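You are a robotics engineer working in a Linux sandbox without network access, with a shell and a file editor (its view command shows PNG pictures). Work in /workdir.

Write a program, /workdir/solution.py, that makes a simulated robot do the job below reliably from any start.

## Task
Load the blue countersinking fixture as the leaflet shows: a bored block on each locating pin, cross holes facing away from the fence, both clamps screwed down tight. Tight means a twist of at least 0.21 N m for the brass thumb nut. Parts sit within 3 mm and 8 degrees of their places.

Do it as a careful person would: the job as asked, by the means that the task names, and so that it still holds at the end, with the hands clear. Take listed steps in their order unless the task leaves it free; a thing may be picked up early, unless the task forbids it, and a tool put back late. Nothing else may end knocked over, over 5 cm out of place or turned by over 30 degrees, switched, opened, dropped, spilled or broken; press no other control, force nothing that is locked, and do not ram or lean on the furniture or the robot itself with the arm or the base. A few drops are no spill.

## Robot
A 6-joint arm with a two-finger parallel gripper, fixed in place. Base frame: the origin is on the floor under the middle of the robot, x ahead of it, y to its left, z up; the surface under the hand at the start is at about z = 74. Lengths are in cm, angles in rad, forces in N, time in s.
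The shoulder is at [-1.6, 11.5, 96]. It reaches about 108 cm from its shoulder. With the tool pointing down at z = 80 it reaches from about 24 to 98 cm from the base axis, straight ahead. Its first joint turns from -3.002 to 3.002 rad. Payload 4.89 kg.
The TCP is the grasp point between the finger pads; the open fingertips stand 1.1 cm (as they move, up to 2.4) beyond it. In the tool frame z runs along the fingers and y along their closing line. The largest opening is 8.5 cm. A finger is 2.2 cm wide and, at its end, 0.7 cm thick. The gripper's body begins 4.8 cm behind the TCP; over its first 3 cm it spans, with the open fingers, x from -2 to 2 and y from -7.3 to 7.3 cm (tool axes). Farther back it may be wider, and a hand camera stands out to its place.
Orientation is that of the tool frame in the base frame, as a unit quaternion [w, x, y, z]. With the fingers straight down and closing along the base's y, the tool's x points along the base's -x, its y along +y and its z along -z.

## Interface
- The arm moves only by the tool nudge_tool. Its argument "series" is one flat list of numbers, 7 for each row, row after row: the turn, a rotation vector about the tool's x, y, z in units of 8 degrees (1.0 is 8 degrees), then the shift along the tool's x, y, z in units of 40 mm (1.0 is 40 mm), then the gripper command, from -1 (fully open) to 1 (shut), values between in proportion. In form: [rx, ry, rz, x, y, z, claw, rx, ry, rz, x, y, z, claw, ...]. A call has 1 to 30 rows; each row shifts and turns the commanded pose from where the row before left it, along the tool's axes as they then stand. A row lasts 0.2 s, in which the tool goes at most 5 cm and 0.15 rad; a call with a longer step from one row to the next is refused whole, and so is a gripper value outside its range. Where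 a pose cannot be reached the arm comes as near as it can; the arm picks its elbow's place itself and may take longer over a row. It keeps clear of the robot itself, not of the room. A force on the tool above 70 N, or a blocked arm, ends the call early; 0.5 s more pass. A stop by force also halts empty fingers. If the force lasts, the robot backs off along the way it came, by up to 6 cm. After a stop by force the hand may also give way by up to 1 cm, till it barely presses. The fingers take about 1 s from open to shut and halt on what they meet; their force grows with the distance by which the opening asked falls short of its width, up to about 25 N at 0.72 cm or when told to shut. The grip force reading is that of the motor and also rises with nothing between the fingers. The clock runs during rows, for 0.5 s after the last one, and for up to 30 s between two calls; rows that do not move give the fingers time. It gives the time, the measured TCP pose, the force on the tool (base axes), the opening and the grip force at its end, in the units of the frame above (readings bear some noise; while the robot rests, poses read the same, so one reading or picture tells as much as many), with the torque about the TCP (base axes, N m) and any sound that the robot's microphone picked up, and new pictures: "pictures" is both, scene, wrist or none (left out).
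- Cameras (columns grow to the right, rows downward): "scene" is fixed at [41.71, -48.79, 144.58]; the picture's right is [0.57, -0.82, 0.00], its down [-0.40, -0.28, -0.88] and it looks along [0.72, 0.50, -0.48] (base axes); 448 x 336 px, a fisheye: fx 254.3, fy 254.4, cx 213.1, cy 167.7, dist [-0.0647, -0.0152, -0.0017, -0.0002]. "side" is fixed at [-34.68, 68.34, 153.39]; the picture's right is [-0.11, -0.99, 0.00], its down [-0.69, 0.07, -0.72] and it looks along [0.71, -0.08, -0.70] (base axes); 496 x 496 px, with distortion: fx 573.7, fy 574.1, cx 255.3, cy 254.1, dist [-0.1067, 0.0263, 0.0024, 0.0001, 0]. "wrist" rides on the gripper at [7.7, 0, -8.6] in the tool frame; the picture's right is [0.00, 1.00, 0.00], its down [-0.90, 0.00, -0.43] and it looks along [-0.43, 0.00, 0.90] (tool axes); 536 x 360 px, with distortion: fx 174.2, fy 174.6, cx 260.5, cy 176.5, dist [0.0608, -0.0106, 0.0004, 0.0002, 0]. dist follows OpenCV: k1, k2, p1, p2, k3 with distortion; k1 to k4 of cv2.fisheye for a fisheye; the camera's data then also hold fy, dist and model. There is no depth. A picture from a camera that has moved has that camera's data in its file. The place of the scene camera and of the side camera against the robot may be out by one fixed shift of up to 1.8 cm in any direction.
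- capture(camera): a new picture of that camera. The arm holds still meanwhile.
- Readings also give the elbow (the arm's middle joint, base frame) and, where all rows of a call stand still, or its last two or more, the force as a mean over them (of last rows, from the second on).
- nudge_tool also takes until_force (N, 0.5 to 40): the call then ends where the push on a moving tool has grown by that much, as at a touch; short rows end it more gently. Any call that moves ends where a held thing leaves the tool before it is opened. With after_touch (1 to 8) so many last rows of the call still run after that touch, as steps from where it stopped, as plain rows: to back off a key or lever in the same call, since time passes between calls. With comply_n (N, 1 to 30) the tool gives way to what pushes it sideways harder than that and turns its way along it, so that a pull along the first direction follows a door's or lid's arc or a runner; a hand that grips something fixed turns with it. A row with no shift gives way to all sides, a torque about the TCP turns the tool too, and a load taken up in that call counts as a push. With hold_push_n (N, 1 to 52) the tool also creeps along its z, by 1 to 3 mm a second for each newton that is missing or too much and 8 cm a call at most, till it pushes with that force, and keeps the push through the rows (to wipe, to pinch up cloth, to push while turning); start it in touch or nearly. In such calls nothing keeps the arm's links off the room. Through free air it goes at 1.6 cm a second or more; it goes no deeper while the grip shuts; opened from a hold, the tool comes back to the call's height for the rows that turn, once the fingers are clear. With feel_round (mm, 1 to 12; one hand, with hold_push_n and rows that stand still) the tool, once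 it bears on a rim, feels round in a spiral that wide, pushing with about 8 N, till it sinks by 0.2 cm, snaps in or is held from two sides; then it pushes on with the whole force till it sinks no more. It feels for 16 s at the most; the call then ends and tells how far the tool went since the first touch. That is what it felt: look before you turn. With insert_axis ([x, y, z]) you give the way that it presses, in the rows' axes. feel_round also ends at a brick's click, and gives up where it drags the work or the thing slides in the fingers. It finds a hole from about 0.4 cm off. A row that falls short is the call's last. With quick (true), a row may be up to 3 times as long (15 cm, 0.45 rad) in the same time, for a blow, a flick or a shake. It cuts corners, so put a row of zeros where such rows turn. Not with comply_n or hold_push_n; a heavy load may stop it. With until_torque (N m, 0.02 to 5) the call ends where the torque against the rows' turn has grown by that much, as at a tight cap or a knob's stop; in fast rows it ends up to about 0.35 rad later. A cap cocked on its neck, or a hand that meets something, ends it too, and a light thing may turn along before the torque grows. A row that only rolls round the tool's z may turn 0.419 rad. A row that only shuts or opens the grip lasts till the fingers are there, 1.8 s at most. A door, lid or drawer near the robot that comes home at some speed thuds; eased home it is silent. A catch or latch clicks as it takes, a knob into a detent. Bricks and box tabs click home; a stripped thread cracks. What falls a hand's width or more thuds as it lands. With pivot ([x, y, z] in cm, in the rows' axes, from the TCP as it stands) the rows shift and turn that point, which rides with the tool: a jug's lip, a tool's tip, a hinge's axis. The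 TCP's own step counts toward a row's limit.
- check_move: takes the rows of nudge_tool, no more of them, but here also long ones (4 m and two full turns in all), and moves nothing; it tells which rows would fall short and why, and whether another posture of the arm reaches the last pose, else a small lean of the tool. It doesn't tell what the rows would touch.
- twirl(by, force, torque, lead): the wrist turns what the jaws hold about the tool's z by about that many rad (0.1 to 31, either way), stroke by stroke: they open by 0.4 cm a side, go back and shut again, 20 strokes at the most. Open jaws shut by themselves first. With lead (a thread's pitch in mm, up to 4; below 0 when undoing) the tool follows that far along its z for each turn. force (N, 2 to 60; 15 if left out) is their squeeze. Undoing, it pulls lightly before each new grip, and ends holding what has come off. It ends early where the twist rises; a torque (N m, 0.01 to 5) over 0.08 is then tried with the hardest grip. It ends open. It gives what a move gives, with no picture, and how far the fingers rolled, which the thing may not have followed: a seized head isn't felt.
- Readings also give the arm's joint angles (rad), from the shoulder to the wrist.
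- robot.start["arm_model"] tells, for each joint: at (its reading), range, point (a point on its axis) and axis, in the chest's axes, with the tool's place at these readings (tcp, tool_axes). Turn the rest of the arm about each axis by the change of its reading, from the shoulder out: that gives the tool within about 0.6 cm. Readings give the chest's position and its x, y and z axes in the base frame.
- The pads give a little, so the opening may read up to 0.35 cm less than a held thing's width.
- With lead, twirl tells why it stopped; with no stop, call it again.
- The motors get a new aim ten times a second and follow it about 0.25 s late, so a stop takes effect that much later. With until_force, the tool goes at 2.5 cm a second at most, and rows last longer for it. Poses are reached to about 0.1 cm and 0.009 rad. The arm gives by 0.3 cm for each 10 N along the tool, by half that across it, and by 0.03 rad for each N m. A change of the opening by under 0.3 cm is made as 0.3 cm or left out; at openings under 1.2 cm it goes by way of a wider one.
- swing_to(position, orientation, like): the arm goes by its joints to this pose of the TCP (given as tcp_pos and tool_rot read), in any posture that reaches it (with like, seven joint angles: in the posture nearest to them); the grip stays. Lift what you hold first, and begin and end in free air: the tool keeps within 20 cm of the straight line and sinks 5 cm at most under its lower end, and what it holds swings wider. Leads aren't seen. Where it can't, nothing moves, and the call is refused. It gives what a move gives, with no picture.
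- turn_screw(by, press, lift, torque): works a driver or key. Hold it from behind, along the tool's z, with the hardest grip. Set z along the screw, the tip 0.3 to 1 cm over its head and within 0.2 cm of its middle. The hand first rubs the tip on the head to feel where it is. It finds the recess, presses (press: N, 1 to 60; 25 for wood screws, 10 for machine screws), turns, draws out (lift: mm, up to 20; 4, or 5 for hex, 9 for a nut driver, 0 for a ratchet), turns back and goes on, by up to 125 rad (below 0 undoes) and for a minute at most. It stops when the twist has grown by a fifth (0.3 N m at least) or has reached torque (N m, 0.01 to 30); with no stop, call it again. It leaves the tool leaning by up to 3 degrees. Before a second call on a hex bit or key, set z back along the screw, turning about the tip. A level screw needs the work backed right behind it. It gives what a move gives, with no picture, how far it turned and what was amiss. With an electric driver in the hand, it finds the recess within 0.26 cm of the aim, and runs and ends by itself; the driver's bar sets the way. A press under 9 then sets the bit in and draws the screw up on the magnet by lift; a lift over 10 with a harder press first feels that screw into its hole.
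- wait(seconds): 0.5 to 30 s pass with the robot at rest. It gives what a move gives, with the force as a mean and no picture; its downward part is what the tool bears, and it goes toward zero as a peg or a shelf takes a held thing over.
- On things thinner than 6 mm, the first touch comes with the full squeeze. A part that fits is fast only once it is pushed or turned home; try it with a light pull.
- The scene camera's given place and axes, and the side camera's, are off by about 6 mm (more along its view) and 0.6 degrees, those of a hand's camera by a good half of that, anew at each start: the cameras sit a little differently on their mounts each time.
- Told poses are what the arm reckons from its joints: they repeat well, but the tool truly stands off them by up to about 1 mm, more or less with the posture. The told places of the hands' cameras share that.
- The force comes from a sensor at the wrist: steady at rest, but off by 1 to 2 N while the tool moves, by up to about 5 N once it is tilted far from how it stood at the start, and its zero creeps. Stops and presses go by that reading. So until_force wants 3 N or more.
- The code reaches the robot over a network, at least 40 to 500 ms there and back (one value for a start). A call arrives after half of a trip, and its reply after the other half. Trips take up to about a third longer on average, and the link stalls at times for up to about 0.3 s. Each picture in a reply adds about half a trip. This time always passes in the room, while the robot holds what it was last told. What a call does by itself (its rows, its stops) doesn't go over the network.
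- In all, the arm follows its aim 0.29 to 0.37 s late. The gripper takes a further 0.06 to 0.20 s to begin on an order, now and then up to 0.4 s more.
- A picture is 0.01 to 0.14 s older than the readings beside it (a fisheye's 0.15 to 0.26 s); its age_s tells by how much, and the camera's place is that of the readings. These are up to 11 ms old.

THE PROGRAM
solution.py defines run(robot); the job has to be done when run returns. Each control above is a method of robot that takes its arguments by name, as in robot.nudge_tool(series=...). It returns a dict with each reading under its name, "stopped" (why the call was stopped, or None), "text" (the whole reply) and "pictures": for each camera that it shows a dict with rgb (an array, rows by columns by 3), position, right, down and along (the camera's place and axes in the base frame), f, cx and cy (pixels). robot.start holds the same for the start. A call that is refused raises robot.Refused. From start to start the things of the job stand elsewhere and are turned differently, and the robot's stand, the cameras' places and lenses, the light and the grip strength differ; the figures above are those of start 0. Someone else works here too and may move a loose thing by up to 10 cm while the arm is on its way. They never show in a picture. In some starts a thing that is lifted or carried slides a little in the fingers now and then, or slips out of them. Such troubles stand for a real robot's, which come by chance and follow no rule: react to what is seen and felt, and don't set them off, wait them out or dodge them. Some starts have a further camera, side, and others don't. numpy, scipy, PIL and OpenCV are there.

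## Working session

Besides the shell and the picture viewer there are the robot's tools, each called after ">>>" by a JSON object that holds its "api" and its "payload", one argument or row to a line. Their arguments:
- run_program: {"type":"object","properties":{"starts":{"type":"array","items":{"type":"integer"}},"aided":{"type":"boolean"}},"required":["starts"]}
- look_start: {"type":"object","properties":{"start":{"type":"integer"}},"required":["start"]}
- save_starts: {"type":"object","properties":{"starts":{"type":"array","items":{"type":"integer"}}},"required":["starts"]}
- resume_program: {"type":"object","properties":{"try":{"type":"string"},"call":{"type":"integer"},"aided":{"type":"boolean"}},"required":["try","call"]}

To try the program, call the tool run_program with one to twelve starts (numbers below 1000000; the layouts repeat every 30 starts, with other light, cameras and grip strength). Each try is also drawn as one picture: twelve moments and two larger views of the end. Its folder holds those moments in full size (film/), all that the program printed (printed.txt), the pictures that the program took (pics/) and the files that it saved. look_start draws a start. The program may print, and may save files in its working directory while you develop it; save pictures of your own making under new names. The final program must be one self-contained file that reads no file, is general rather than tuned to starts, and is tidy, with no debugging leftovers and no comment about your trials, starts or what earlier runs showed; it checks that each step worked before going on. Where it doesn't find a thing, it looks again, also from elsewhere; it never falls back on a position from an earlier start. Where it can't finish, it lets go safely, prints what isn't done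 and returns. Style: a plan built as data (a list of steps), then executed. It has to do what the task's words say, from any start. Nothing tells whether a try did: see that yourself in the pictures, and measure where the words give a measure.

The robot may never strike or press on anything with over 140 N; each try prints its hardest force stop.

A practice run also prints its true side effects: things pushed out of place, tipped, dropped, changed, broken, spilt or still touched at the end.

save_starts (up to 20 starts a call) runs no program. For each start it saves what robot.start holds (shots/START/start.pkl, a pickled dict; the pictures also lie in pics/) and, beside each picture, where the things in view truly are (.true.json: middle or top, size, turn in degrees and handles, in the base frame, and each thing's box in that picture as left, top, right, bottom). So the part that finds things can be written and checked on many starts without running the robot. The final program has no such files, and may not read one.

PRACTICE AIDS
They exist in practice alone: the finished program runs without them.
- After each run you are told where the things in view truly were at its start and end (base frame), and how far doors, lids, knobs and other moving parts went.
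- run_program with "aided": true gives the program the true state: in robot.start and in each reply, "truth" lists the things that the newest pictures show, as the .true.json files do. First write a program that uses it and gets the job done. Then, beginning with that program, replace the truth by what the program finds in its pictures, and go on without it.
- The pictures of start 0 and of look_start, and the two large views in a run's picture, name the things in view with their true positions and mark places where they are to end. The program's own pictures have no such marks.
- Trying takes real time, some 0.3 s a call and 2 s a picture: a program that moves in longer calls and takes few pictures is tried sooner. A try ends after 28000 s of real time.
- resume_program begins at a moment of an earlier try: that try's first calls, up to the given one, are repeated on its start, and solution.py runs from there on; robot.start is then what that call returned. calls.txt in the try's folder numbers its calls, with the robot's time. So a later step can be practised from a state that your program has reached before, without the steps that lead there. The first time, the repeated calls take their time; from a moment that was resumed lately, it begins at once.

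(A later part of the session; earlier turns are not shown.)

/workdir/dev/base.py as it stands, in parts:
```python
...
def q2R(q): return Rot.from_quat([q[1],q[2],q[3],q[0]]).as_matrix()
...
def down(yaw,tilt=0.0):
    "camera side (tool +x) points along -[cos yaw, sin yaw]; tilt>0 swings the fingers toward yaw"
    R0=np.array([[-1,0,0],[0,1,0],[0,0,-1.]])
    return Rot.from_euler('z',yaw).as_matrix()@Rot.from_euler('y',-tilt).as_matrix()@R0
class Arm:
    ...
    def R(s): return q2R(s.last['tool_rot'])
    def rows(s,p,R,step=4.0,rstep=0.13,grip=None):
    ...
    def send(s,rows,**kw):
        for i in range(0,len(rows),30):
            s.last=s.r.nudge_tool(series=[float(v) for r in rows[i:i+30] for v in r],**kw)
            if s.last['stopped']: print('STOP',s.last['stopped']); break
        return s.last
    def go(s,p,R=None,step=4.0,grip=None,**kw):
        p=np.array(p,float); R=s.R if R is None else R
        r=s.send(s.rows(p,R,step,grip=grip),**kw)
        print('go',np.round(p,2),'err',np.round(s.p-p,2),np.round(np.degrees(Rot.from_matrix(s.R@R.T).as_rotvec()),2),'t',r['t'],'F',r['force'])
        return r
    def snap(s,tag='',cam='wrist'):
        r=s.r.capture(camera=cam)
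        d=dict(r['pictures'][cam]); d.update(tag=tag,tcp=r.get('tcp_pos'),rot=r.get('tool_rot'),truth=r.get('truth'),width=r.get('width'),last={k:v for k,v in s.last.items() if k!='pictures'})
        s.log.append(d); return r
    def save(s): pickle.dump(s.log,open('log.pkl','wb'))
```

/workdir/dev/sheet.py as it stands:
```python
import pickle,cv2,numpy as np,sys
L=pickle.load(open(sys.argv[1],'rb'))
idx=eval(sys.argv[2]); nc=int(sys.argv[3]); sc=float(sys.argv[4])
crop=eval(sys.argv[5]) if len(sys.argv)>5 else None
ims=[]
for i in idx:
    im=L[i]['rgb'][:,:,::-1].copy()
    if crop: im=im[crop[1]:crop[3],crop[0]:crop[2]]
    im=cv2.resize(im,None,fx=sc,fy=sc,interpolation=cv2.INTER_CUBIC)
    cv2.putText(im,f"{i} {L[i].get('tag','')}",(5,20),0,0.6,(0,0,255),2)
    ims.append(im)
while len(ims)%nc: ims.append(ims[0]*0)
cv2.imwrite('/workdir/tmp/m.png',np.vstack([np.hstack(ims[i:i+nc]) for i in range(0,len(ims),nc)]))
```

View /workdir/tmp/m.png

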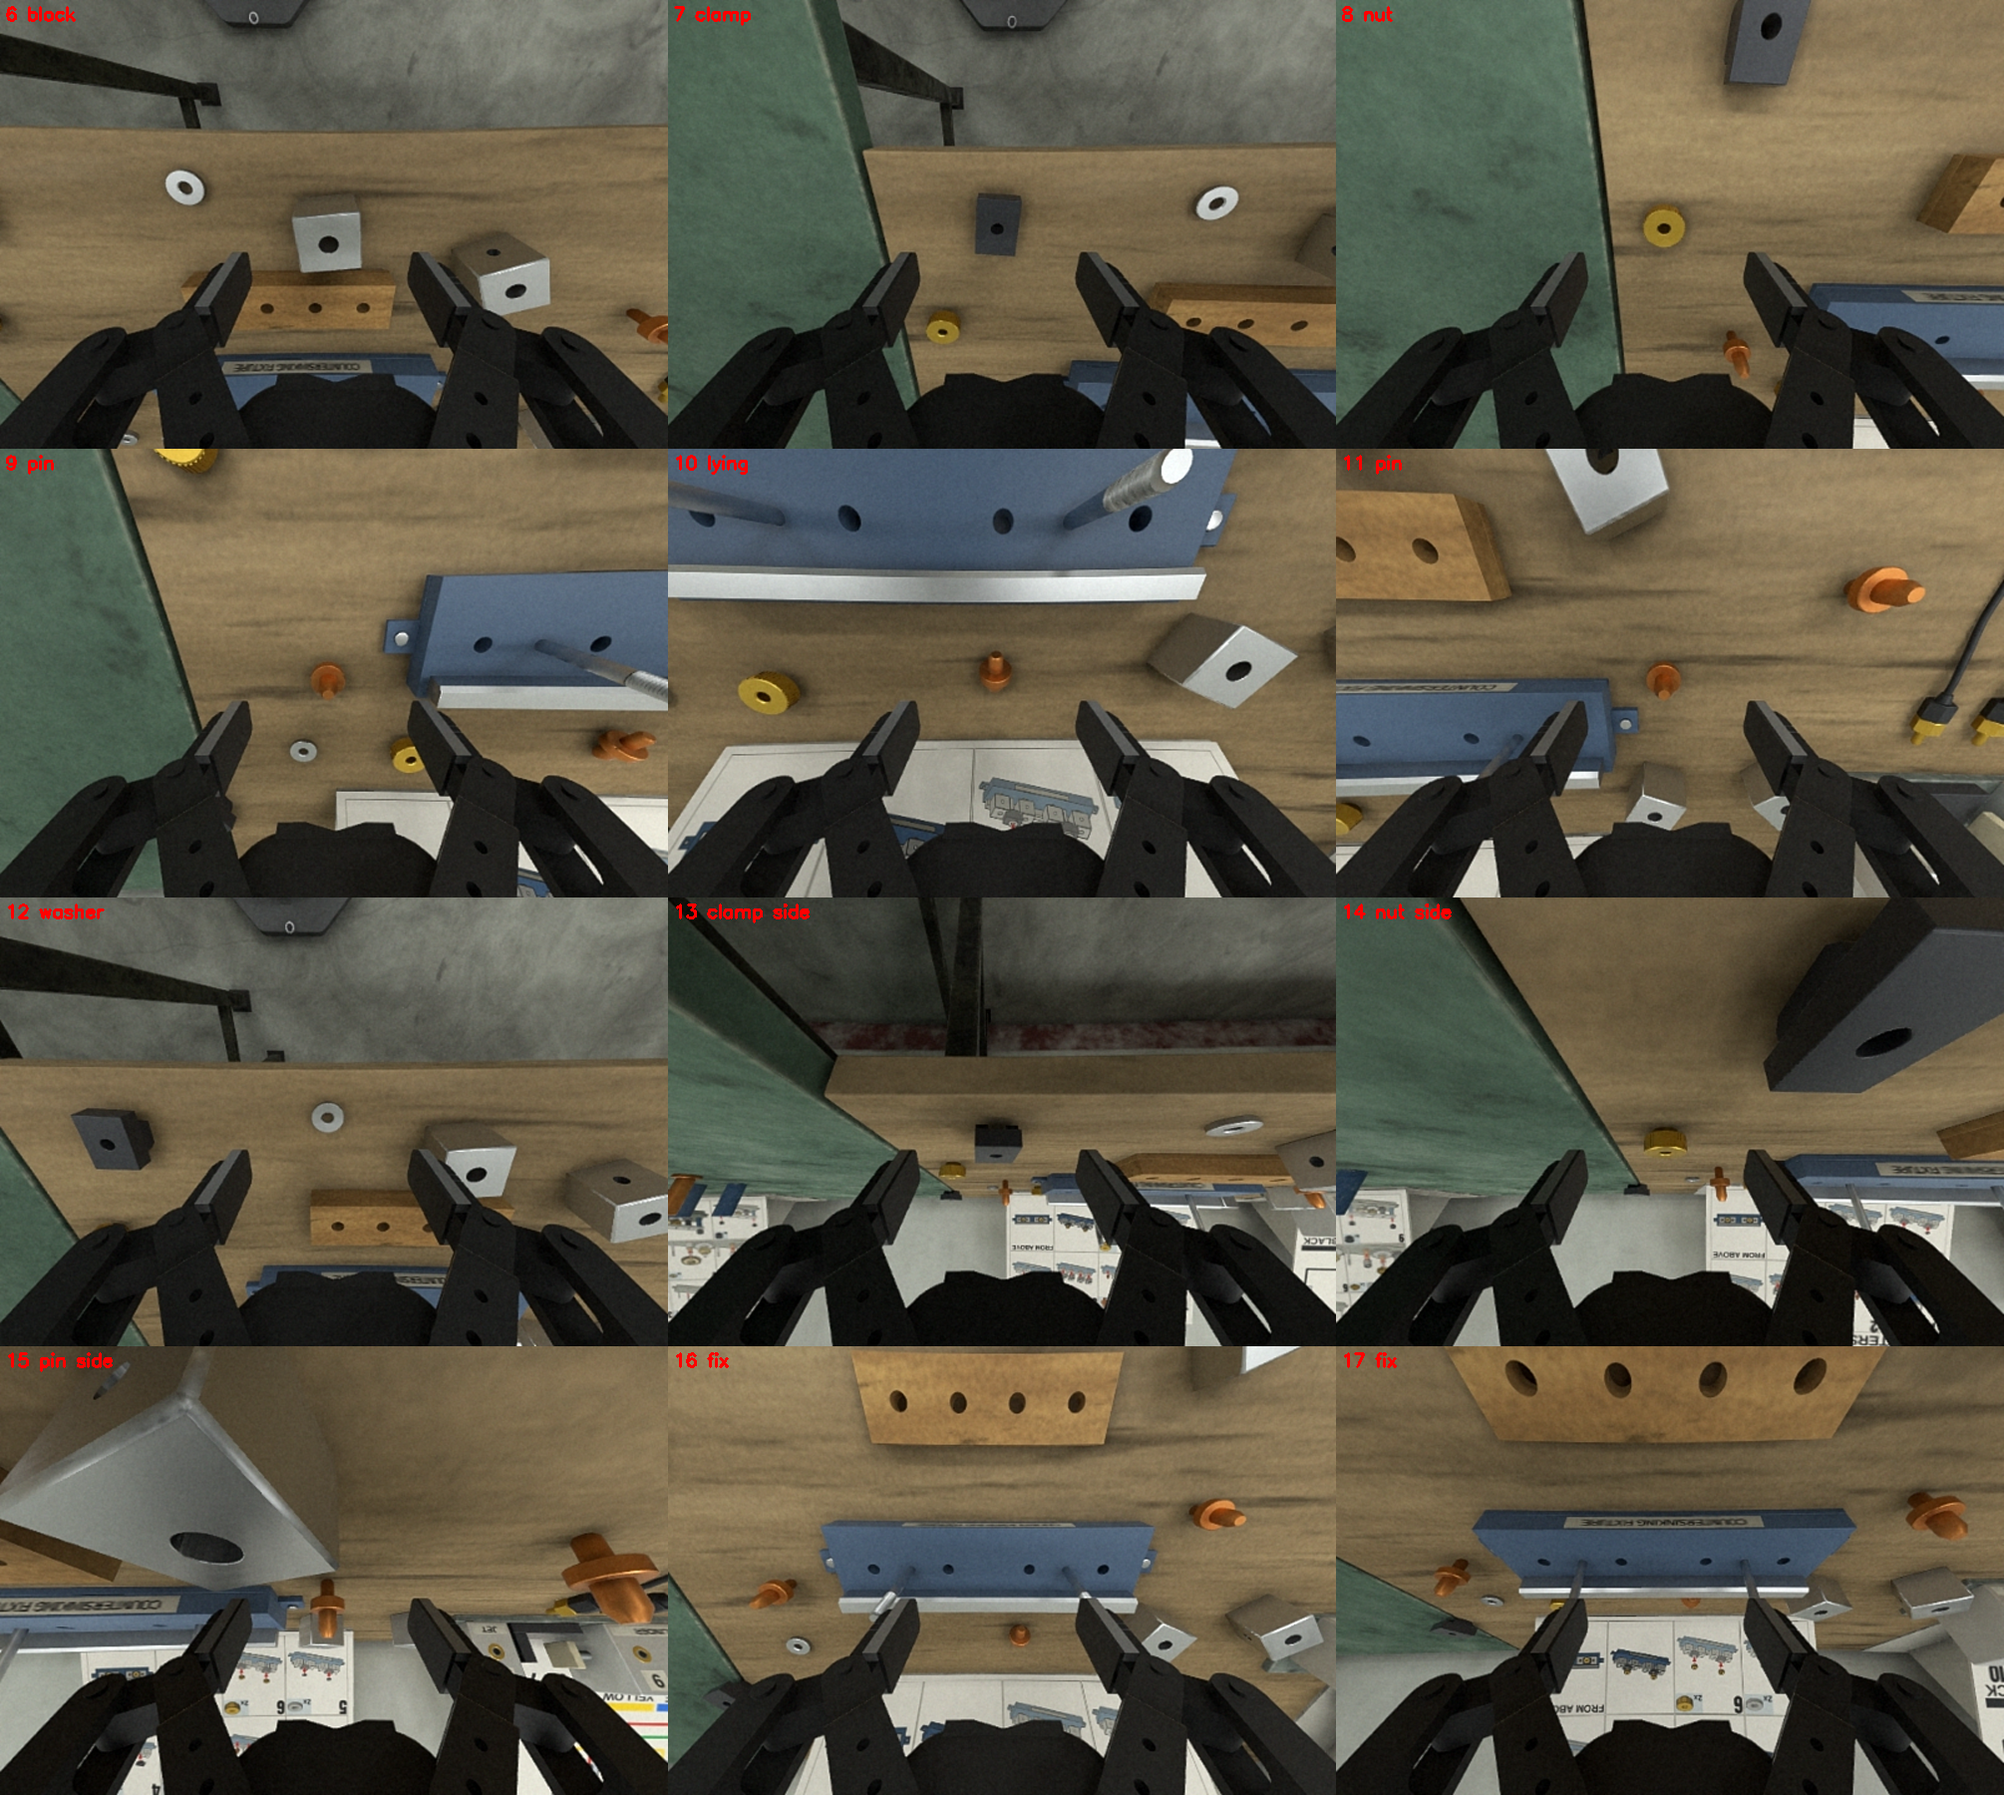

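```bash
cd /workdir; cat dev/base.py > solution.py; cat >> solution.py <<'E'
def run(robot):
    a=Arm(robot)
    y=np.radians(45)
    u=np.array([np.cos(y),np.sin(y),0]); v=np.array([-np.sin(y),np.cos(y),0])
    a.go([38,56,100],down(y))
    def raw(rows,**kw):
        p0,R0=a.p,a.R
        r=a.send(rows,**kw)
        print('raw',np.round(rows[0],3),len(rows),'d',np.round(R0.T@(a.p-p0),2),np.round(np.degrees(Rot.from_matrix(R0.T@a.R).as_rotvec()),2),'p',a.p,'w',r['width'],'t',r['t'])
    for k in range(3): raw([[0,0,0,0,0,0,-1]])
    for k in range(6): raw([[0,0,0,0.01,0,0,-1]])
    for k in range(6): raw([[0,0,0,0,0.005,0,-1]])
    for k in range(4): raw([[0,0,0,-0.025,0,0,-1]])
    for k in range(3): raw([[0,0,0,1,0,0,-1]]);raw([[0,0,0,0,0,0,-1]]); raw([[0,0,0,-1,0,0,-1]]);raw([[0,0,0,0,0,0,-1]])
    raw([[0,0,1,1,0,0,-1]]); raw([[0,0,-1,0,0,0,-1]]); raw([[0,0,0,-1,0,0,-1]])
    # leaflet close-ups
    L=np.array([56.8,83.2,87.3])
    for h,back in ((84,9.5),(92,6)):
        for k in (-13,-4.5,4.5,13):
            c=L-u*back+v*k; c[2]=h+2
            a.go(c,down(y,0.55),grip=-1); a.snap('leaf')
    a.go([38,56,100],down(y))
    # finger length against opening
    for g in (-1,-0.6,-0.3,0,0.2,0.4,0.6,0.8,1):
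        a.go([33,38,79],down(y)) if g==-1 else None
        raw([[0,0,0,0,0,0,g]]); a.grip=g
        a.go([33,38,77.2],down(y)); a.snap(f'g{g}')
        r=a.send([[0,0,0,0,0,0.05,g]]*15,until_force=4); print('touch',g,r['width'],a.p,r['force'],r['finger_force']); 
        if g==-1: print(r['text'])
        a.go([33,38,79],down(y))
    a.go([33,38,92],down(y),grip=-1)
    F=np.array([39.5,66.5,0])
    for yy in (-1.57,-0.8,0,0.8,1.57,2.6):
        for off in (-7,7):
            a.go(F+v*off+[0,0,88],down(y+yy)); a.snap('fix')
    a.go([36,60,95],down(y))
    a.save()
E
```

```text
(no output)
```

>>> {"api": "run_program", "payload": {
  "starts": [0],
  "aided": true
}}

```text
start 0: the program ran to its end; ended at 148 s after 124 calls; force stops 0; side effects: none; picture: runs/004_start0/film.png
truly, at the start (base frame, cm): locating pin middle [55.9, 51.2, 76.0], turned -109.0 degrees; bored steel block middle [24.0, 88.9, 75.8], turned 87.0 degrees; locating pin middle [23.3, 73.3, 76.0], turned -13.0 degrees; bored steel block middle [17.2, 63.7, 75.8], turned -22.0 degrees; locating pin middle [43.7, 72.7, 75.2], turned -41.0 degrees; bored steel block middle [23.7, 52.0, 75.8], turned 51.0 degrees; locating pin middle [10.8, 77.8, 76.0], turned 125.0 degrees; bored steel block middle [32.7, 81.7, 75.8], turned -160.0 degrees; bridge clamp middle [75.6, 54.1, 75.0], turned -108.0 degrees; thick washer middle [63.5, 55.7, 74.2], turned 41.0 degrees; bridge clamp middle [40.6, 33.1, 75.0], turned 41.0 degrees; thick washer middle [28.8, 43.1, 74.2], turned -170.0 degrees; brass thumb nut middle [56.5, 62.1, 74.8], turned 36.0 degrees; brass thumb nut middle [51.8, 37.3, 74.8], turned -20.0 degrees; locating pin stand middle [30.9, 54.9, 75.0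], turned -45.0 degrees
truly, at the end (base frame, cm): locating pin middle [55.9, 51.2, 76.0], turned -109.0 degrees; bored steel block middle [24.0, 88.9, 75.8], turned 87.0 degrees; locating pin middle [23.3, 73.3, 76.0], turned -13.0 degrees; bored steel block middle [17.2, 63.7, 75.8], turned -22.0 degrees; locating pin middle [43.7, 72.7, 75.2], turned -41.0 degrees; bored steel block middle [23.7, 52.0, 75.8], turned 51.0 degrees; locating pin middle [10.8, 77.8, 76.0], turned 125.0 degrees; bored steel block middle [32.7, 81.7, 75.8], turned -160.0 degrees; bridge clamp middle [75.6, 54.1, 75.0], turned -108.0 degrees; thick washer middle [63.5, 55.7, 74.2], turned 41.0 degrees; bridge clamp middle [40.6, 33.1, 75.0], turned 41.0 degrees; thick washer middle [28.8, 43.1, 74.2], turned -170.0 degrees; brass thumb nut middle [56.5, 62.1, 74.8], turned 36.0 degrees; brass thumb nut middle [51.8, 37.3, 74.8], turned -20.0 degrees; locating pin stand middle [30.9, 54.9, 75.0], turned -45.0 degrees; fixture leaflet middle [56.8, 83.2, 87.3], turned -45.0 degrees
 was asked; the commanded pose now lies on the row's line, as far along as the tool got
touch 0.6 1.73 [33.02 38.02 76.41] [-0.2, -0.1, 0.6] 0.0
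go [33. 38. 79.] err [ 0.02 -0.01 -0.03] [-0.24  0.27  0.03] t 99.0 F [-0.1, -0.1, -0.5]
raw [0.  0.  0.  0.  0.  0.  0.8] 1 d [0. 0. 0.] [0. 0. 0.] p [33.02 37.99 78.97] w 0.88 t 100.4
go [33.  38.  77.2] err [ 0.   -0.01 -0.03] [ 0.04 -0.11  0.03] t 101.4 F [-0.2, -0.3, 0.5]
STOP stopped in row 7: the force on the tool changed by as much as was asked; the commanded pose now lies on the row's line, as far along as the tool got
touch 0.8 0.88 [33.03 38.   76.4 ] [-0.4, -0.2, 0.5] 0.0
go [33. 38. 79.] err [-0.01  0.   -0.02] [ 0.04 -0.11  0.03] t 104.6 F [-0.4, 0.3, -0.2]
raw [0 0 0 0 0 0 1] 1 d [-0.01 -0.01 -0.01] [0. 0. 0.] p [33.   38.   78.99] w 0.0 t 105.8
go [33.  38.  77.2] err [-0.04 -0.01  0.05] [-0.11 -0.04  0.03] t 106.8 F [0.3, -0.4, 0.4]
STOP stopped in row 7: the force on the tool changed by as much as was asked; the commanded pose now lies on the row's line, as far along as the tool got
touch 1 0.0 [32.99 38.01 76.38] [-0.3, 0.1, 0.2] 20.2
go [33. 38. 79.] err [-0.04  0.   -0.03] [-0.11 -0.04  0.03] t 110.0 F [0.0, -0.2, -0.5]
go [33. 38. 92.] err [ 0.04 -0.07  0.08] [ 0.04 -0.11  0.03] t 111.6 F [-0.3, 0.1, -0.2]
go [44.45 61.55 88.  ] err [-0.01  0.08 -0.12] [-0.23  0.34 -0.07] t 115.0 F [-0.2, -0.3, 0.1]
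go [34.55 71.45 88.  ] err [-0.04 -0.05  0.04] [ 0.11 -0.04  0.03] t 116.8 F [0.1, -0.1, -0.2]
go [44.45 61.55 88.  ] err [0.09 0.04 0.06] [0.34 0.11 0.15] t 119.1 F [-0.2, -0.3, 0.2]
go [34.55 71.45 88.  ] err [-0.06 -0.01 -0.06] [-0.23 -0.11 -0.08] t 121.0 F [0.3, -0.7, 0.0]
go [44.45 61.55 88.  ] err [ 0.07 -0.   -0.02] [0.11 0.04 0.03] t 123.4 F [0.0, -0.1, 0.4]
go [34.55 71.45 88.  ] err [ 0.13 -0.01 -0.06] [ 0.15 -0.06  0.03] t 126.1 F [0.2, -0.2, 0.2]
go [44.45 61.55 88.  ] err [-0.15 -0.01 -0.01] [-0.16 -0.33 -0.19] t 129.4 F [0.0, 0.0, 0.6]
go [34.55 71.45 88.  ] err [-0.02  0.02  0.09] [-0.16  0.32 -0.19] t 131.2 F [0.1, -0.3, 0.2]
go [44.45 61.55 88.  ] err [ 0.06  0.05 -0.01] [ 0.36 -0.03  0.48] t 133.4 F [-0.2, 0.1, 0.8]
go [34.55 71.45 88.  ] err [ 0.18 -0.04 -0.04] [-0.36  0.03 -0.13] t 136.1 F [0.3, 0.0, 0.4]
go [44.45 61.55 88.  ] err [-0.13  0.09 -0.07] [-0.01  0.11 -0.07] t 139.6 F [-0.1, -0.4, 0.2]
go [34.55 71.45 88.  ] err [ 0.09 -0.05  0.05] [ 0.26 -0.2  -0.07] t 142.3 F [0.3, -0.2, 0.1]
go [36. 60. 95.] err [-0.06 -0.03  0.02] [-0.04  0.11  0.28] t 148.3 F [-0.1, 0.0, 0.1]
```

```bash
cd /workdir; grep -E "^raw|^touch" runs/004_start0/printed.txt | cut -c1-150; sed -n '/^touch -1/,/^go/p' runs/004_start0/printed.txt; python3 - <<'E'
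import pickle,cv2,numpy as np
L=pickle.load(open('runs/004_start0/log.pkl','rb'))
ims=[cv2.resize(L[i]['rgb'][::-1,::-1,::-1][110:360,110:440],None,fx=2,fy=2,interpolation=cv2.INTER_CUBIC) for i in (7,6,5,4,3,2,1,0)]
cv2.imwrite('tmp/m.png',np.vstack([np.hstack(ims[i:i+2]) for i in (0,2,4,6)]))
E
```

```text
raw [ 0  0  0  0  0  0 -1] 1 d [ 0.01 -0.02 -0.02] [-0.06 -0.15  0.11] p [ 37.96  55.99 100.  ] w 8.53 t 3.2
raw [ 0  0  0  0  0  0 -1] 1 d [0. 0. 0.] [0. 0. 0.] p [ 37.96  55.99 100.  ] w 8.53 t 4.2
raw [ 0  0  0  0  0  0 -1] 1 d [0. 0. 0.] [0. 0. 0.] p [ 37.96  55.99 100.  ] w 8.53 t 5.1
raw [ 0.    0.    0.    0.01  0.    0.   -1.  ] 1 d [0. 0. 0.] [0. 0. 0.] p [ 37.96  55.99 100.  ] w 8.53 t 6.1
raw [ 0.    0.    0.    0.01  0.    0.   -1.  ] 1 d [0. 0. 0.] [0. 0. 0.] p [ 37.96  55.99 100.  ] w 8.53 t 7.1
raw [ 0.    0.    0.    0.01  0.    0.   -1.  ] 1 d [0.1  0.01 0.01] [0. 0. 0.] p [37.88 55.93 99.99] w 8.53 t 8.2
raw [ 0.    0.    0.    0.01  0.    0.   -1.  ] 1 d [-0.01 -0.   -0.  ] [0. 0. 0.] p [37.89 55.94 99.99] w 8.53 t 9.2
raw [ 0.    0.    0.    0.01  0.    0.   -1.  ] 1 d [0.11 0.04 0.01] [0. 0. 0.] p [37.78 55.89 99.98] w 8.53 t 10.2
raw [ 0.    0.    0.    0.01  0.    0.   -1.  ] 1 d [-0.01 -0.01 -0.  ] [0. 0. 0.] p [37.79 55.89 99.98] w 8.53 t 11.2
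raw [ 0.     0.     0.     0.     0.005  0.    -1.   ] 1 d [0. 0. 0.] [0. 0. 0.] p [37.79 55.89 99.98] w 8.53 t 12.2
raw [ 0.     0.     0.     0.     0.005  0.    -1.   ] 1 d [0. 0. 0.] [0. 0. 0.] p [37.79 55.89 99.98] w 8.53 t 13.1
raw [ 0.     0.     0.     0.     0.005  0.    -1.   ] 1 d [0. 0. 0.] [0. 0. 0.] p [37.79 55.89 99.98] w 8.53 t 14.1
raw [ 0.     0.     0.     0.     0.005  0.    -1.   ] 1 d [0. 0. 0.] [0. 0. 0.] p [37.79 55.89 99.98] w 8.53 t 15.1
raw [ 0.     0.     0.     0.     0.005  0.    -1.   ] 1 d [0. 0. 0.] [0. 0. 0.] p [37.79 55.89 99.98] w 8.53 t 16.1
raw [ 0.     0.     0.     0.     0.005  0.    -1.   ] 1 d [-0.02  0.08 -0.01] [0. 0. 0.] p [37.75 55.96 99.99] w 8.53 t 17.1
raw [ 0.     0.     0.    -0.025  0.     0.    -1.   ] 1 d [-0.1  -0.    0.01] [0. 0. 0.] p [37.82 56.03 99.98] w 8.53 t 18.1
raw [ 0.     0.     0.    -0.025  0.     0.    -1.   ] 1 d [-0.01 -0.01  0.01] [0. 0. 0.] p [37.83 56.03 99.97] w 8.53 t 19.1
raw [ 0.     0.     0.    -0.025  0.     0.    -1.   ] 1 d [-0.08 -0.04 -0.01] [0. 0. 0.] p [37.92 56.06 99.98] w 8.53 t 20.1
raw [ 0.     0.     0.    -0.025  0.     0.    -1.   ] 1 d [-0.18 -0.01 -0.03] [0. 0. 0.] p [ 38.05  56.18 100.01] w 8.53 t 21.1
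raw [ 0  0  0  1  0  0 -1] 1 d [4.03 0.02 0.04] [-0.06 -0.15  0.11] p [35.19 53.34 99.98] w 8.53 t 22.1
raw [ 0  0  0  0  0  0 -1] 1 d [-0.02 -0.01  0.01] [-0.04  0.11 -0.11] p [35.21 53.35 99.97] w 8.53 t 23.1
raw [ 0  0  0 -1  0  0 -1] 1 d [-4.    0.03  0.01] [0.17 0.19 0.11] p [38.01 56.2  99.96] w 8.53 t 24.2
raw [ 0  0  0  0  0  0 -1] 1 d [0.01 0.01 0.  ] [-0.06 -0.15 -0.11] p [38.   56.2  99.96] w 8.53 t 25.2
raw [ 0  0  0  1  0  0 -1] 1 d [ 3.95 -0.06 -0.05] [-0.11 -0.04  0.11] p [ 35.25  53.36 100.02] w 8.53 t 26.2
raw [ 0  0  0  0  0  0 -1] 1 d [-0.01 -0.01  0.01] [0.11 0.04 0.  ] p [ 35.26  53.36 100.01] w 8.53 t 27.2
raw [ 0  0  0 -1  0  0 -1] 1 d [-3.93  0.09  0.02] [ 0.06  0.15 -0.11] p [37.98 56.2  99.98] w 8.53 t 28.2
raw [ 0  0  0  0  0  0 -1] 1 d [0.01 0.   0.  ] [-0.17 -0.19 -0.  ] p [37.97 56.19 99.98] w 8.53 t 29.2
raw [ 0  0  0  1  0  0 -1] 1 d [ 3.98 -0.02 -0.04] [ 0.04 -0.11  0.11] p [ 35.17  53.36 100.02] w 8.53 t 30.2
raw [ 0  0  0  0  0  0 -1] 1 d [-0.01 -0.01 -0.  ] [0.06 0.15 0.  ] p [ 35.18  53.36 100.02] w 8.53 t 31.2
raw [ 0  0  0 -1  0  0 -1] 1 d [-4.03  0.03  0.  ] [ 0.06  0.15 -0.11] p [ 38.01  56.23 100.01] w 8.53 t 32.3
raw [ 0  0  0  0  0  0 -1] 1 d [ 0.   -0.01  0.  ] [-0.17 -0.19 -0.  ] p [ 38.02  56.22 100.01] w 8.53 t 33.2
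raw [ 0  0  1  1  0  0 -1] 1 d [ 4.08 -0.05  0.04] [ 0.08 -0.22  8.05] p [35.17 53.3  99.97] w 8.53 t 34.2
raw [ 0  0 -1  0  0  0 -1] 1 d [-0.    0.04 -0.04] [-0.05  0.11 -8.05] p [ 35.15  53.33 100.01] w 8.53 t 35.2
raw [ 0  0  0 -1  0  0 -1] 1 d [-4.05 -0.02  0.03] [-0.04  0.11  0.  ] p [38.03 56.18 99.98] w 8.53 t 36.2
raw [ 0  0  0  0  0  0 -1] 1 d [-0.01  0.01 -0.01] [0.11 0.04 0.11] p [32.96 37.95 79.01] w 8.53 t 58.8
touch -1 8.53 [33.01 38.   75.08] [-0.1, 0.3, 1.1] 0.5
raw [ 0.   0.   0.   0.   0.   0.  -0.6] 1 d [-0.01  0.   -0.02] [ 0.15 -0.06 -0.  ] p [33.   37.98 79.01] w 6.85 t 65.8
touch -0.6 6.85 [32.99 37.99 75.68] [-0.2, 0.4, 1.2] 0.1
raw [ 0.   0.   0.   0.   0.   0.  -0.3] 1 d [-0.08 -0.01 -0.05] [0.57 0.11 0.  ] p [33.04 38.06 79.02] w 5.53 t 72.1
touch -0.3 5.53 [32.96 38.   76.01] [-0.6, 0.4, 1.2] 0.1
raw [0 0 0 0 0 0 0] 1 d [-0.02  0.01 -0.01] [0. 0. 0.] p [32.94 37.99 79.01] w 4.25 t 78.0
touch 0 4.25 [33.09 38.02 76.22] [0.3, -0.1, 0.8] 0.1
raw [0.  0.  0.  0.  0.  0.  0.2] 1 d [-0.01 -0.01 -0.01] [0. 0. 0.] p [32.97 37.92 78.97] w 3.45 t 83.7
touch 0.2 3.45 [33.   38.05 76.31] [0.0, 0.0, 1.3] 0.0
raw [0.  0.  0.  0.  0.  0.  0.4] 1 d [0. 0. 0.] [ 0.06  0.15 -0.  ] p [32.95 38.04 78.96] w 2.52 t 89.4
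touch 0.4 2.52 [33.05 38.02 76.39] [0.2, 0.0, 0.9] 0.1
raw [0.  0.  0.  0.  0.  0.  0.6] 1 d [-0.01 -0.    0.  ] [0. 0. 0.] p [32.95 37.93 78.99] w 1.73 t 94.9
touch 0.6 1.73 [33.02 38.02 76.41] [-0.2, -0.1, 0.6] 0.0
raw [0.  0.  0.  0.  0.  0.  0.8] 1 d [0. 0. 0.] [0. 0. 0.] p [33.02 37.99 78.97] w 0.88 t 100.4
touch 0.8 0.88 [33.03 38.   76.4 ] [-0.4, -0.2, 0.5] 0.0
raw [0 0 0 0 0 0 1] 1 d [-0.01 -0.01 -0.01] [0. 0. 0.] p [33.   38.   78.99] w 0.0 t 105.8
touch 1 0.0 [32.99 38.01 76.38] [-0.3, 0.1, 0.2] 20.2
touch -1 8.53 [33.01 38.   75.08] [-0.1, 0.3, 1.1] 0.5
t: 63.4
tcp_pos: [33.01, 38.0, 75.08]
tool_rot: [-0.003, -0.383, 0.924, 0.0]
force: [-0.1, 0.3, 1.1]
torque: [-0.04, -0.02, 0.01]
width: 8.53
finger_force: 0.5
joint angles: [0.661, 0.431, 0.0, 2.262, 2.686, 1.571, -0.126]
elbow: [19.6, 11.4, 134.59]
joints allow a turn about the tool's z of: [3.142, -2.793]
chest position: [0.02, -0.01, 96.0]
chest axes: [[1.0, 0.0, 0.0], [0.0, 1.0, 0.0], [0.0, 0.0, 1.0]]
stopped in row 14: the force on the tool changed by as much as was asked; the commanded pose now lies on the row's line, as far along as the tool got
go [33. 38. 79.] err [-0.01 -0.03 -0.01] [ 0.26 -0.02  0.03] t 64.4 F [0.0, 0.3, 0.0]
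```

View /workdir/tmp/m.png

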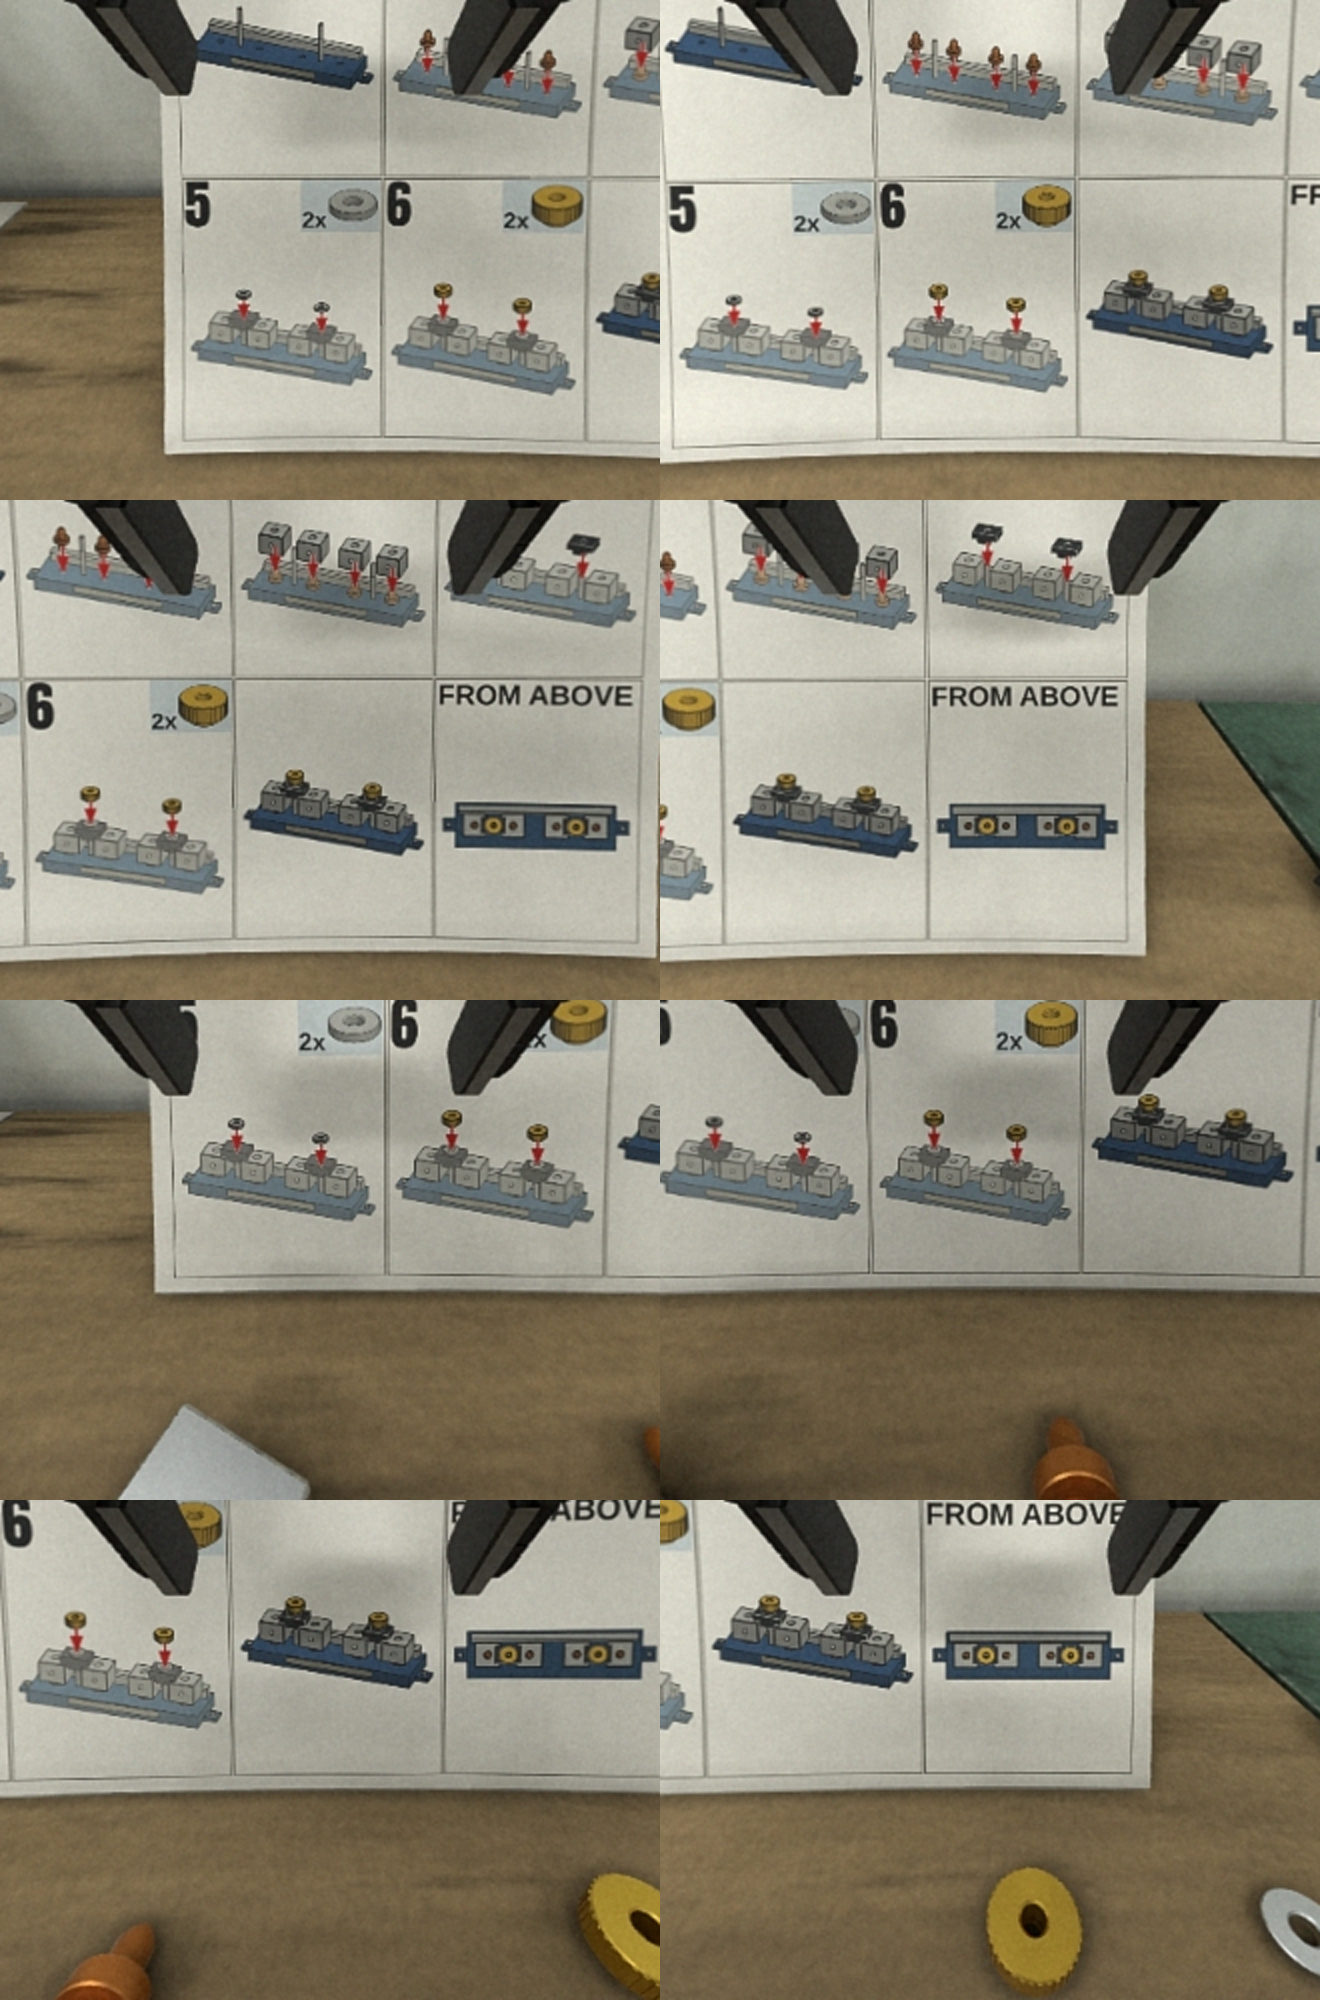

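```bash
cd /workdir; python3 - <<'E'
import pickle,cv2,numpy as np,sys
sys.path.insert(0,'dev')
from base import *
ims=[]
for s in range(40):
    d=pickle.load(open(f'shots/{s}/start.pkl','rb'))
    w=d['pictures']['wrist']; R=q2R(d['tool_rot']); p=np.array(d['tcp_pos'])
    C=np.c_[w['right'],w['down'],w['along']]
    nom=np.array([[0,1,0],[-0.9,0,-0.43],[-0.43,0,0.9]]).T; nom=Rot.from_matrix(nom).as_matrix()
    if s<14: print(s,np.round(R.T@(w['position']-p),2),np.round(np.degrees(Rot.from_matrix(R.T@C@nom.T).as_rotvec()),2),w['f'],w['cx'],w['cy'],w['dist'],d['width'], d['pictures']['scene']['f'],d['pictures']['side']['f'])
    if s<12: ims.append(cv2.resize(w['rgb'][190:290,150:390,::-1],None,fx=2.5,fy=2.5,interpolation=cv2.INTER_CUBIC))
cv2.imwrite('tmp/m.png',np.vstack([np.hstack(ims[i:i+3]) for i in (0,3,6,9)]))
E
```

```text
0 [ 7.61 -0.04 -8.73] [-0.02  0.02 -0.13] 174.2 260.5 176.5 [ 0.0608 -0.0106  0.0004  0.0002  0.    ] 8.53 254.3 573.7
1 [ 7.62 -0.08 -8.73] [ 0.02  0.03 -0.09] 174.2 260.5 176.5 [ 0.0608 -0.0106  0.0004  0.0002  0.    ] 8.51 254.3 604.6
2 [ 7.61 -0.01 -8.71] [-0.06  0.03 -0.05] 174.2 260.5 176.5 [ 0.0608 -0.0106  0.0004  0.0002  0.    ] 8.53 254.3 477.1
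3 [ 7.76  0.03 -8.75] [ 0.06  0.17 -0.06] 174.2 260.5 176.5 [ 0.0608 -0.0106  0.0004  0.0002  0.    ] 8.51 254.3 435.5
4 [ 7.73  0.05 -8.73] [ 0.04 -0.04 -0.02] 174.2 260.5 176.5 [ 0.0608 -0.0106  0.0004  0.0002  0.    ] 8.51 254.3 516.1
5 [ 7.76 -0.02 -8.71] [ 0.05  0.01 -0.07] 174.2 260.5 176.5 [ 0.0608 -0.0106  0.0004  0.0002  0.    ] 8.53 254.3 440.8
6 [ 7.77  0.05 -8.73] [ 0.05  0.13 -0.03] 174.2 260.5 176.5 [ 0.0608 -0.0106  0.0004  0.0002  0.    ] 8.53 254.3 482.6
7 [ 7.64 -0.04 -8.78] [0.07 0.06 0.01] 174.2 260.5 176.5 [ 0.0608 -0.0106  0.0004  0.0002  0.    ] 8.53 254.3 498.4
8 [ 7.62  0.1  -8.51] [ 0.02 -0.04 -0.01] 174.2 260.5 176.5 [ 0.0608 -0.0106  0.0004  0.0002  0.    ] 8.52 254.3 508.5
9 [ 7.78 -0.07 -8.71] [-0.05  0.18 -0.06] 174.2 260.5 176.5 [ 0.0608 -0.0106  0.0004  0.0002  0.    ] 8.51 254.3 407.6
10 [ 7.66 -0.06 -8.71] [-0.03  0.06 -0.04] 174.2 260.5 176.5 [ 0.0608 -0.0106  0.0004  0.0002  0.    ] 8.52 254.3 484.4
11 [ 7.67  0.11 -8.75] [ 0.05 -0.03 -0.  ] 174.2 260.5 176.5 [ 0.0608 -0.0106  0.0004  0.0002  0.    ] 8.51 254.3 603.4
12 [ 7.74  0.09 -8.76] [0.01 0.01 0.04] 174.2 260.5 176.5 [ 0.0608 -0.0106  0.0004  0.0002  0.    ] 8.51 254.3 406.3
13 [ 7.74  0.06 -8.75] [ 0.02  0.03 -0.16] 174.2 260.5 176.5 [ 0.0608 -0.0106  0.0004  0.0002  0.    ] 8.51 254.3 506.0
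```

View /workdir/tmp/m.png

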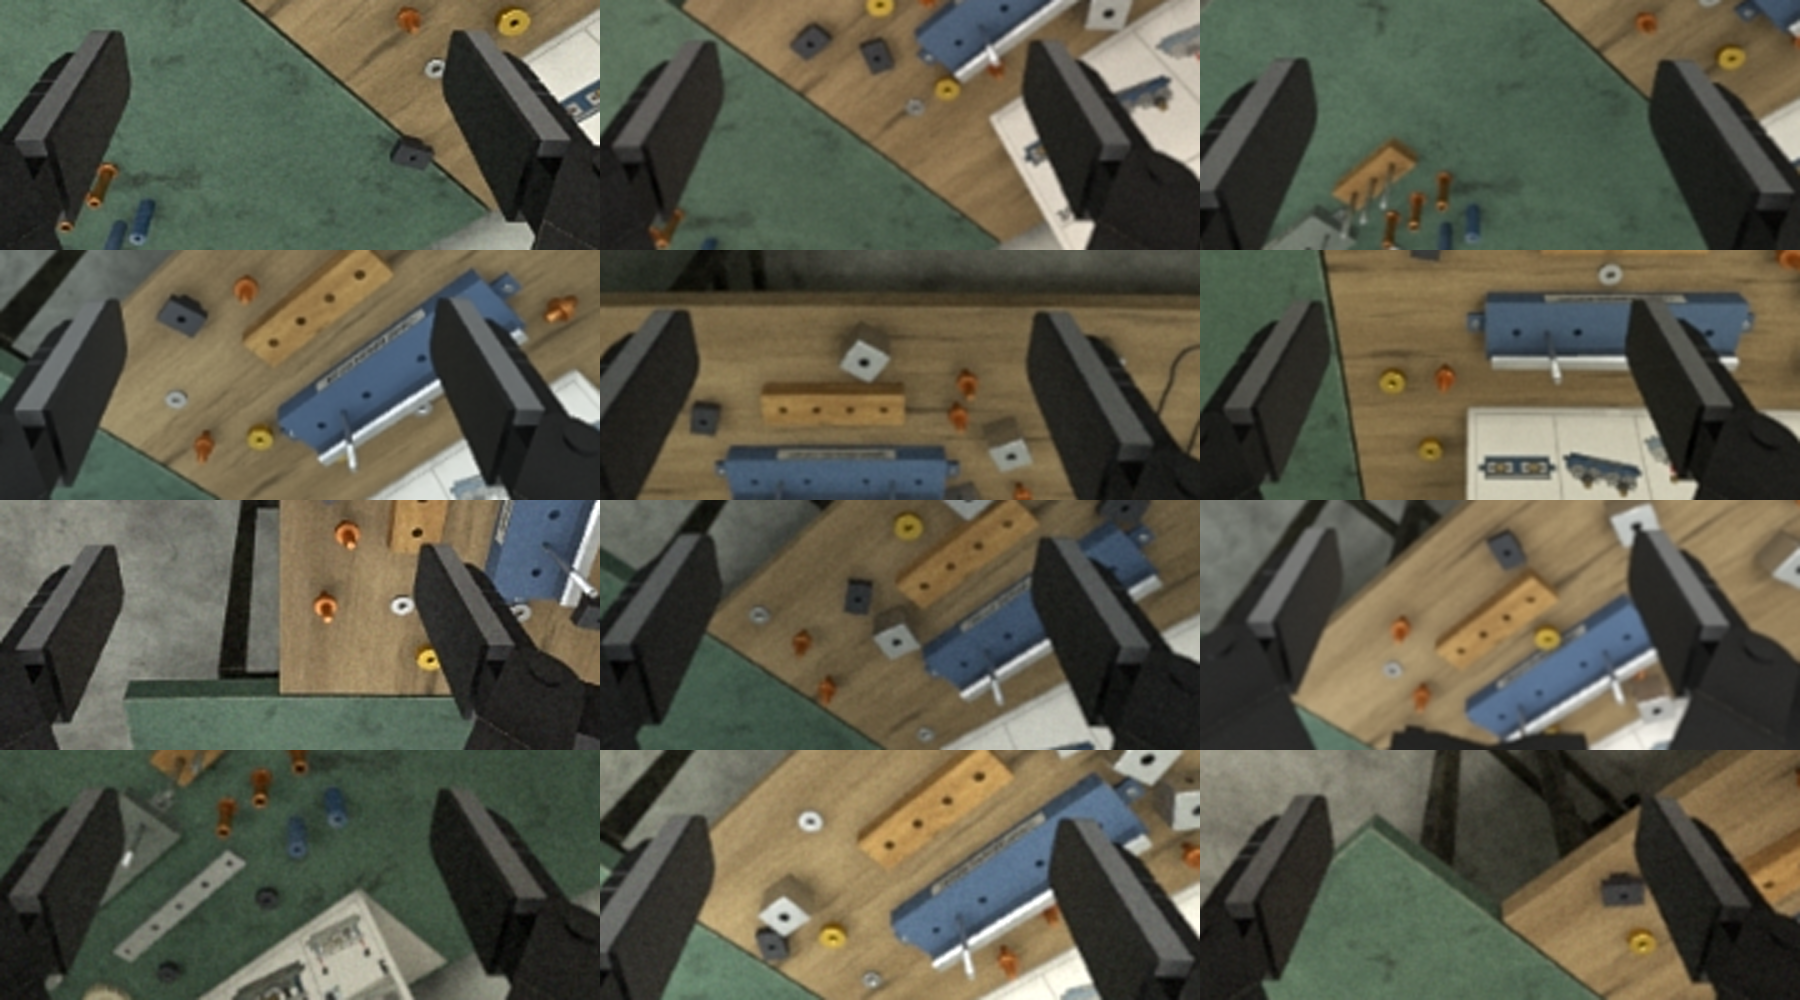

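```bash
cd /workdir; python3 - <<'E'
import pickle,cv2,numpy as np,sys
sys.path.insert(0,'dev')
from base import *
nom=np.array([[0,1,0],[-0.9,0,-0.43],[-0.43,0,0.9]]).T; nom=Rot.from_matrix(nom).as_matrix()
L=pickle.load(open('runs/003_start0/log.pkl','rb'))+pickle.load(open('runs/004_start0/log.pkl','rb'))[17:]
for w in L:
    d=w['last'];R=q2R(d['tool_rot']); p=np.array(d['tcp_pos'])
    C=np.c_[w['right'],w['down'],w['along']]
    print(w['tag'],np.round(R.T@(w['position']-p),2),np.round(np.degrees(Rot.from_matrix(R.T@C@nom.T).as_rotvec()),2),w['age_s'], np.round(C.T@(w['position']-p),3))
E
python3 dev/sheet.py runs/004_start0/log.pkl "range(17,29)" 3 1.2
```

```text
start [ 7.6  -0.04 -8.72] [-0.01  0.05 -0.14] 0.044 [ -0.019  -3.108 -11.141]
over [ 7.65 -0.11 -8.71] [ 0.    0.03 -0.2 ] 0.046 [ -0.08   -3.156 -11.162]
leaf [ 7.61 -0.07 -8.68] [-0.07 -0.07 -0.09] 0.053 [ -0.047  -3.116 -11.116]
leaf [ 7.63 -0.09 -8.7 ] [-0.23  0.02 -0.13] 0.051 [ -0.042  -3.136 -11.141]
leaf [ 7.64 -0.06 -8.66] [-0.06 -0.03  0.  ] 0.051 [ -0.055  -3.153 -11.111]
leaf [ 7.66 -0.08 -8.67] [ 0.02 -0.17 -0.1 ] 0.025 [ -0.071  -3.145 -11.134]
block [ 7.71 -0.09 -8.71] [-0.02 -0.09 -0.07] 0.024 [ -0.076  -3.187 -11.186]
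clamp [ 7.72 -0.03 -8.69] [-0.   -0.09 -0.13] 0.047 [ -0.014  -3.195 -11.177]
nut [ 7.66 -0.07 -8.72] [-0.01 -0.01 -0.14] 0.049 [ -0.047  -3.152 -11.167]
pin [ 7.66 -0.09 -8.73] [-0.02  0.03 -0.13] 0.047 [ -0.073  -3.149 -11.18 ]
lying [ 7.65 -0.1  -8.74] [-0.07 -0.   -0.1 ] 0.046 [ -0.074  -3.137 -11.181]
pin [ 7.71 -0.07 -8.73] [-0.01 -0.02 -0.09] 0.029 [ -0.056  -3.187 -11.198]
washer [ 7.65 -0.08 -8.71] [-0.14 -0.07 -0.01] 0.048 [ -0.056  -3.135 -11.166]
clamp side [ 7.6  -0.09 -8.66] [-0.09 -0.13 -0.09] 0.026 [ -0.062  -3.102 -11.097]
nut side [ 7.63 -0.05 -8.66] [-0.08 -0.04  0.01] 0.025 [ -0.036  -3.142 -11.109]
pin side [ 7.62 -0.12 -8.62] [-0.08 -0.07 -0.14] 0.034 [ -0.084  -3.148 -11.068]
fix [ 7.69 -0.04 -8.7 ] [ 0.11 -0.12 -0.09] 0.046 [ -0.051  -3.165 -11.167]
fix [ 7.6  -0.03 -8.7 ] [ 0.05 -0.   -0.08] 0.033 [ -0.026  -3.104 -11.126]
fix [ 7.6  -0.04 -8.72] [-0.12  0.12 -0.16] 0.031 [-5.0000e-03 -3.1200e+00 -1.1137e+01]
fix [ 7.61  0.02 -8.74] [-0.11  0.1  -0.12] 0.052 [  0.052  -3.115 -11.164]
fix [ 7.6   0.   -8.74] [ 0.03 -0.02  0.01] 0.03 [-5.0000e-03 -3.0810e+00 -1.1167e+01]
fix [ 7.57 -0.07 -8.71] [-0.1   0.08 -0.09] 0.037 [ -0.039  -3.097 -11.116]
fix [ 7.7  -0.12 -8.72] [-0.01 -0.04 -0.14] 0.048 [ -0.1    -3.183 -11.187]
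fix [ 7.65 -0.11 -8.74] [-0.03  0.08 -0.1 ] 0.039 [ -0.088  -3.151 -11.178]
fix [ 7.74 -0.05 -8.72] [ 0.04  0.05 -0.08] 0.051 [ -0.047  -3.231 -11.198]
fix [ 7.72 -0.1  -8.69] [-0.03 -0.1  -0.16] 0.041 [ -0.078  -3.198 -11.173]
fix [ 7.76 -0.01 -8.74] [0.02 0.06 0.01] 0.029 [ -0.016  -3.242 -11.228]
fix [ 7.76 -0.01 -8.72] [ 0.02  0.01 -0.04] 0.03 [-8.0000e-03 -3.2430e+00 -1.1211e+01]
fix [ 7.73  0.08 -8.74] [ 0.    0.07 -0.09] 0.029 [  0.093  -3.221 -11.21 ]
fix [ 7.73  0.06 -8.72] [ 0.05  0.11 -0.12] 0.04 [  0.068  -3.24  -11.192]
```

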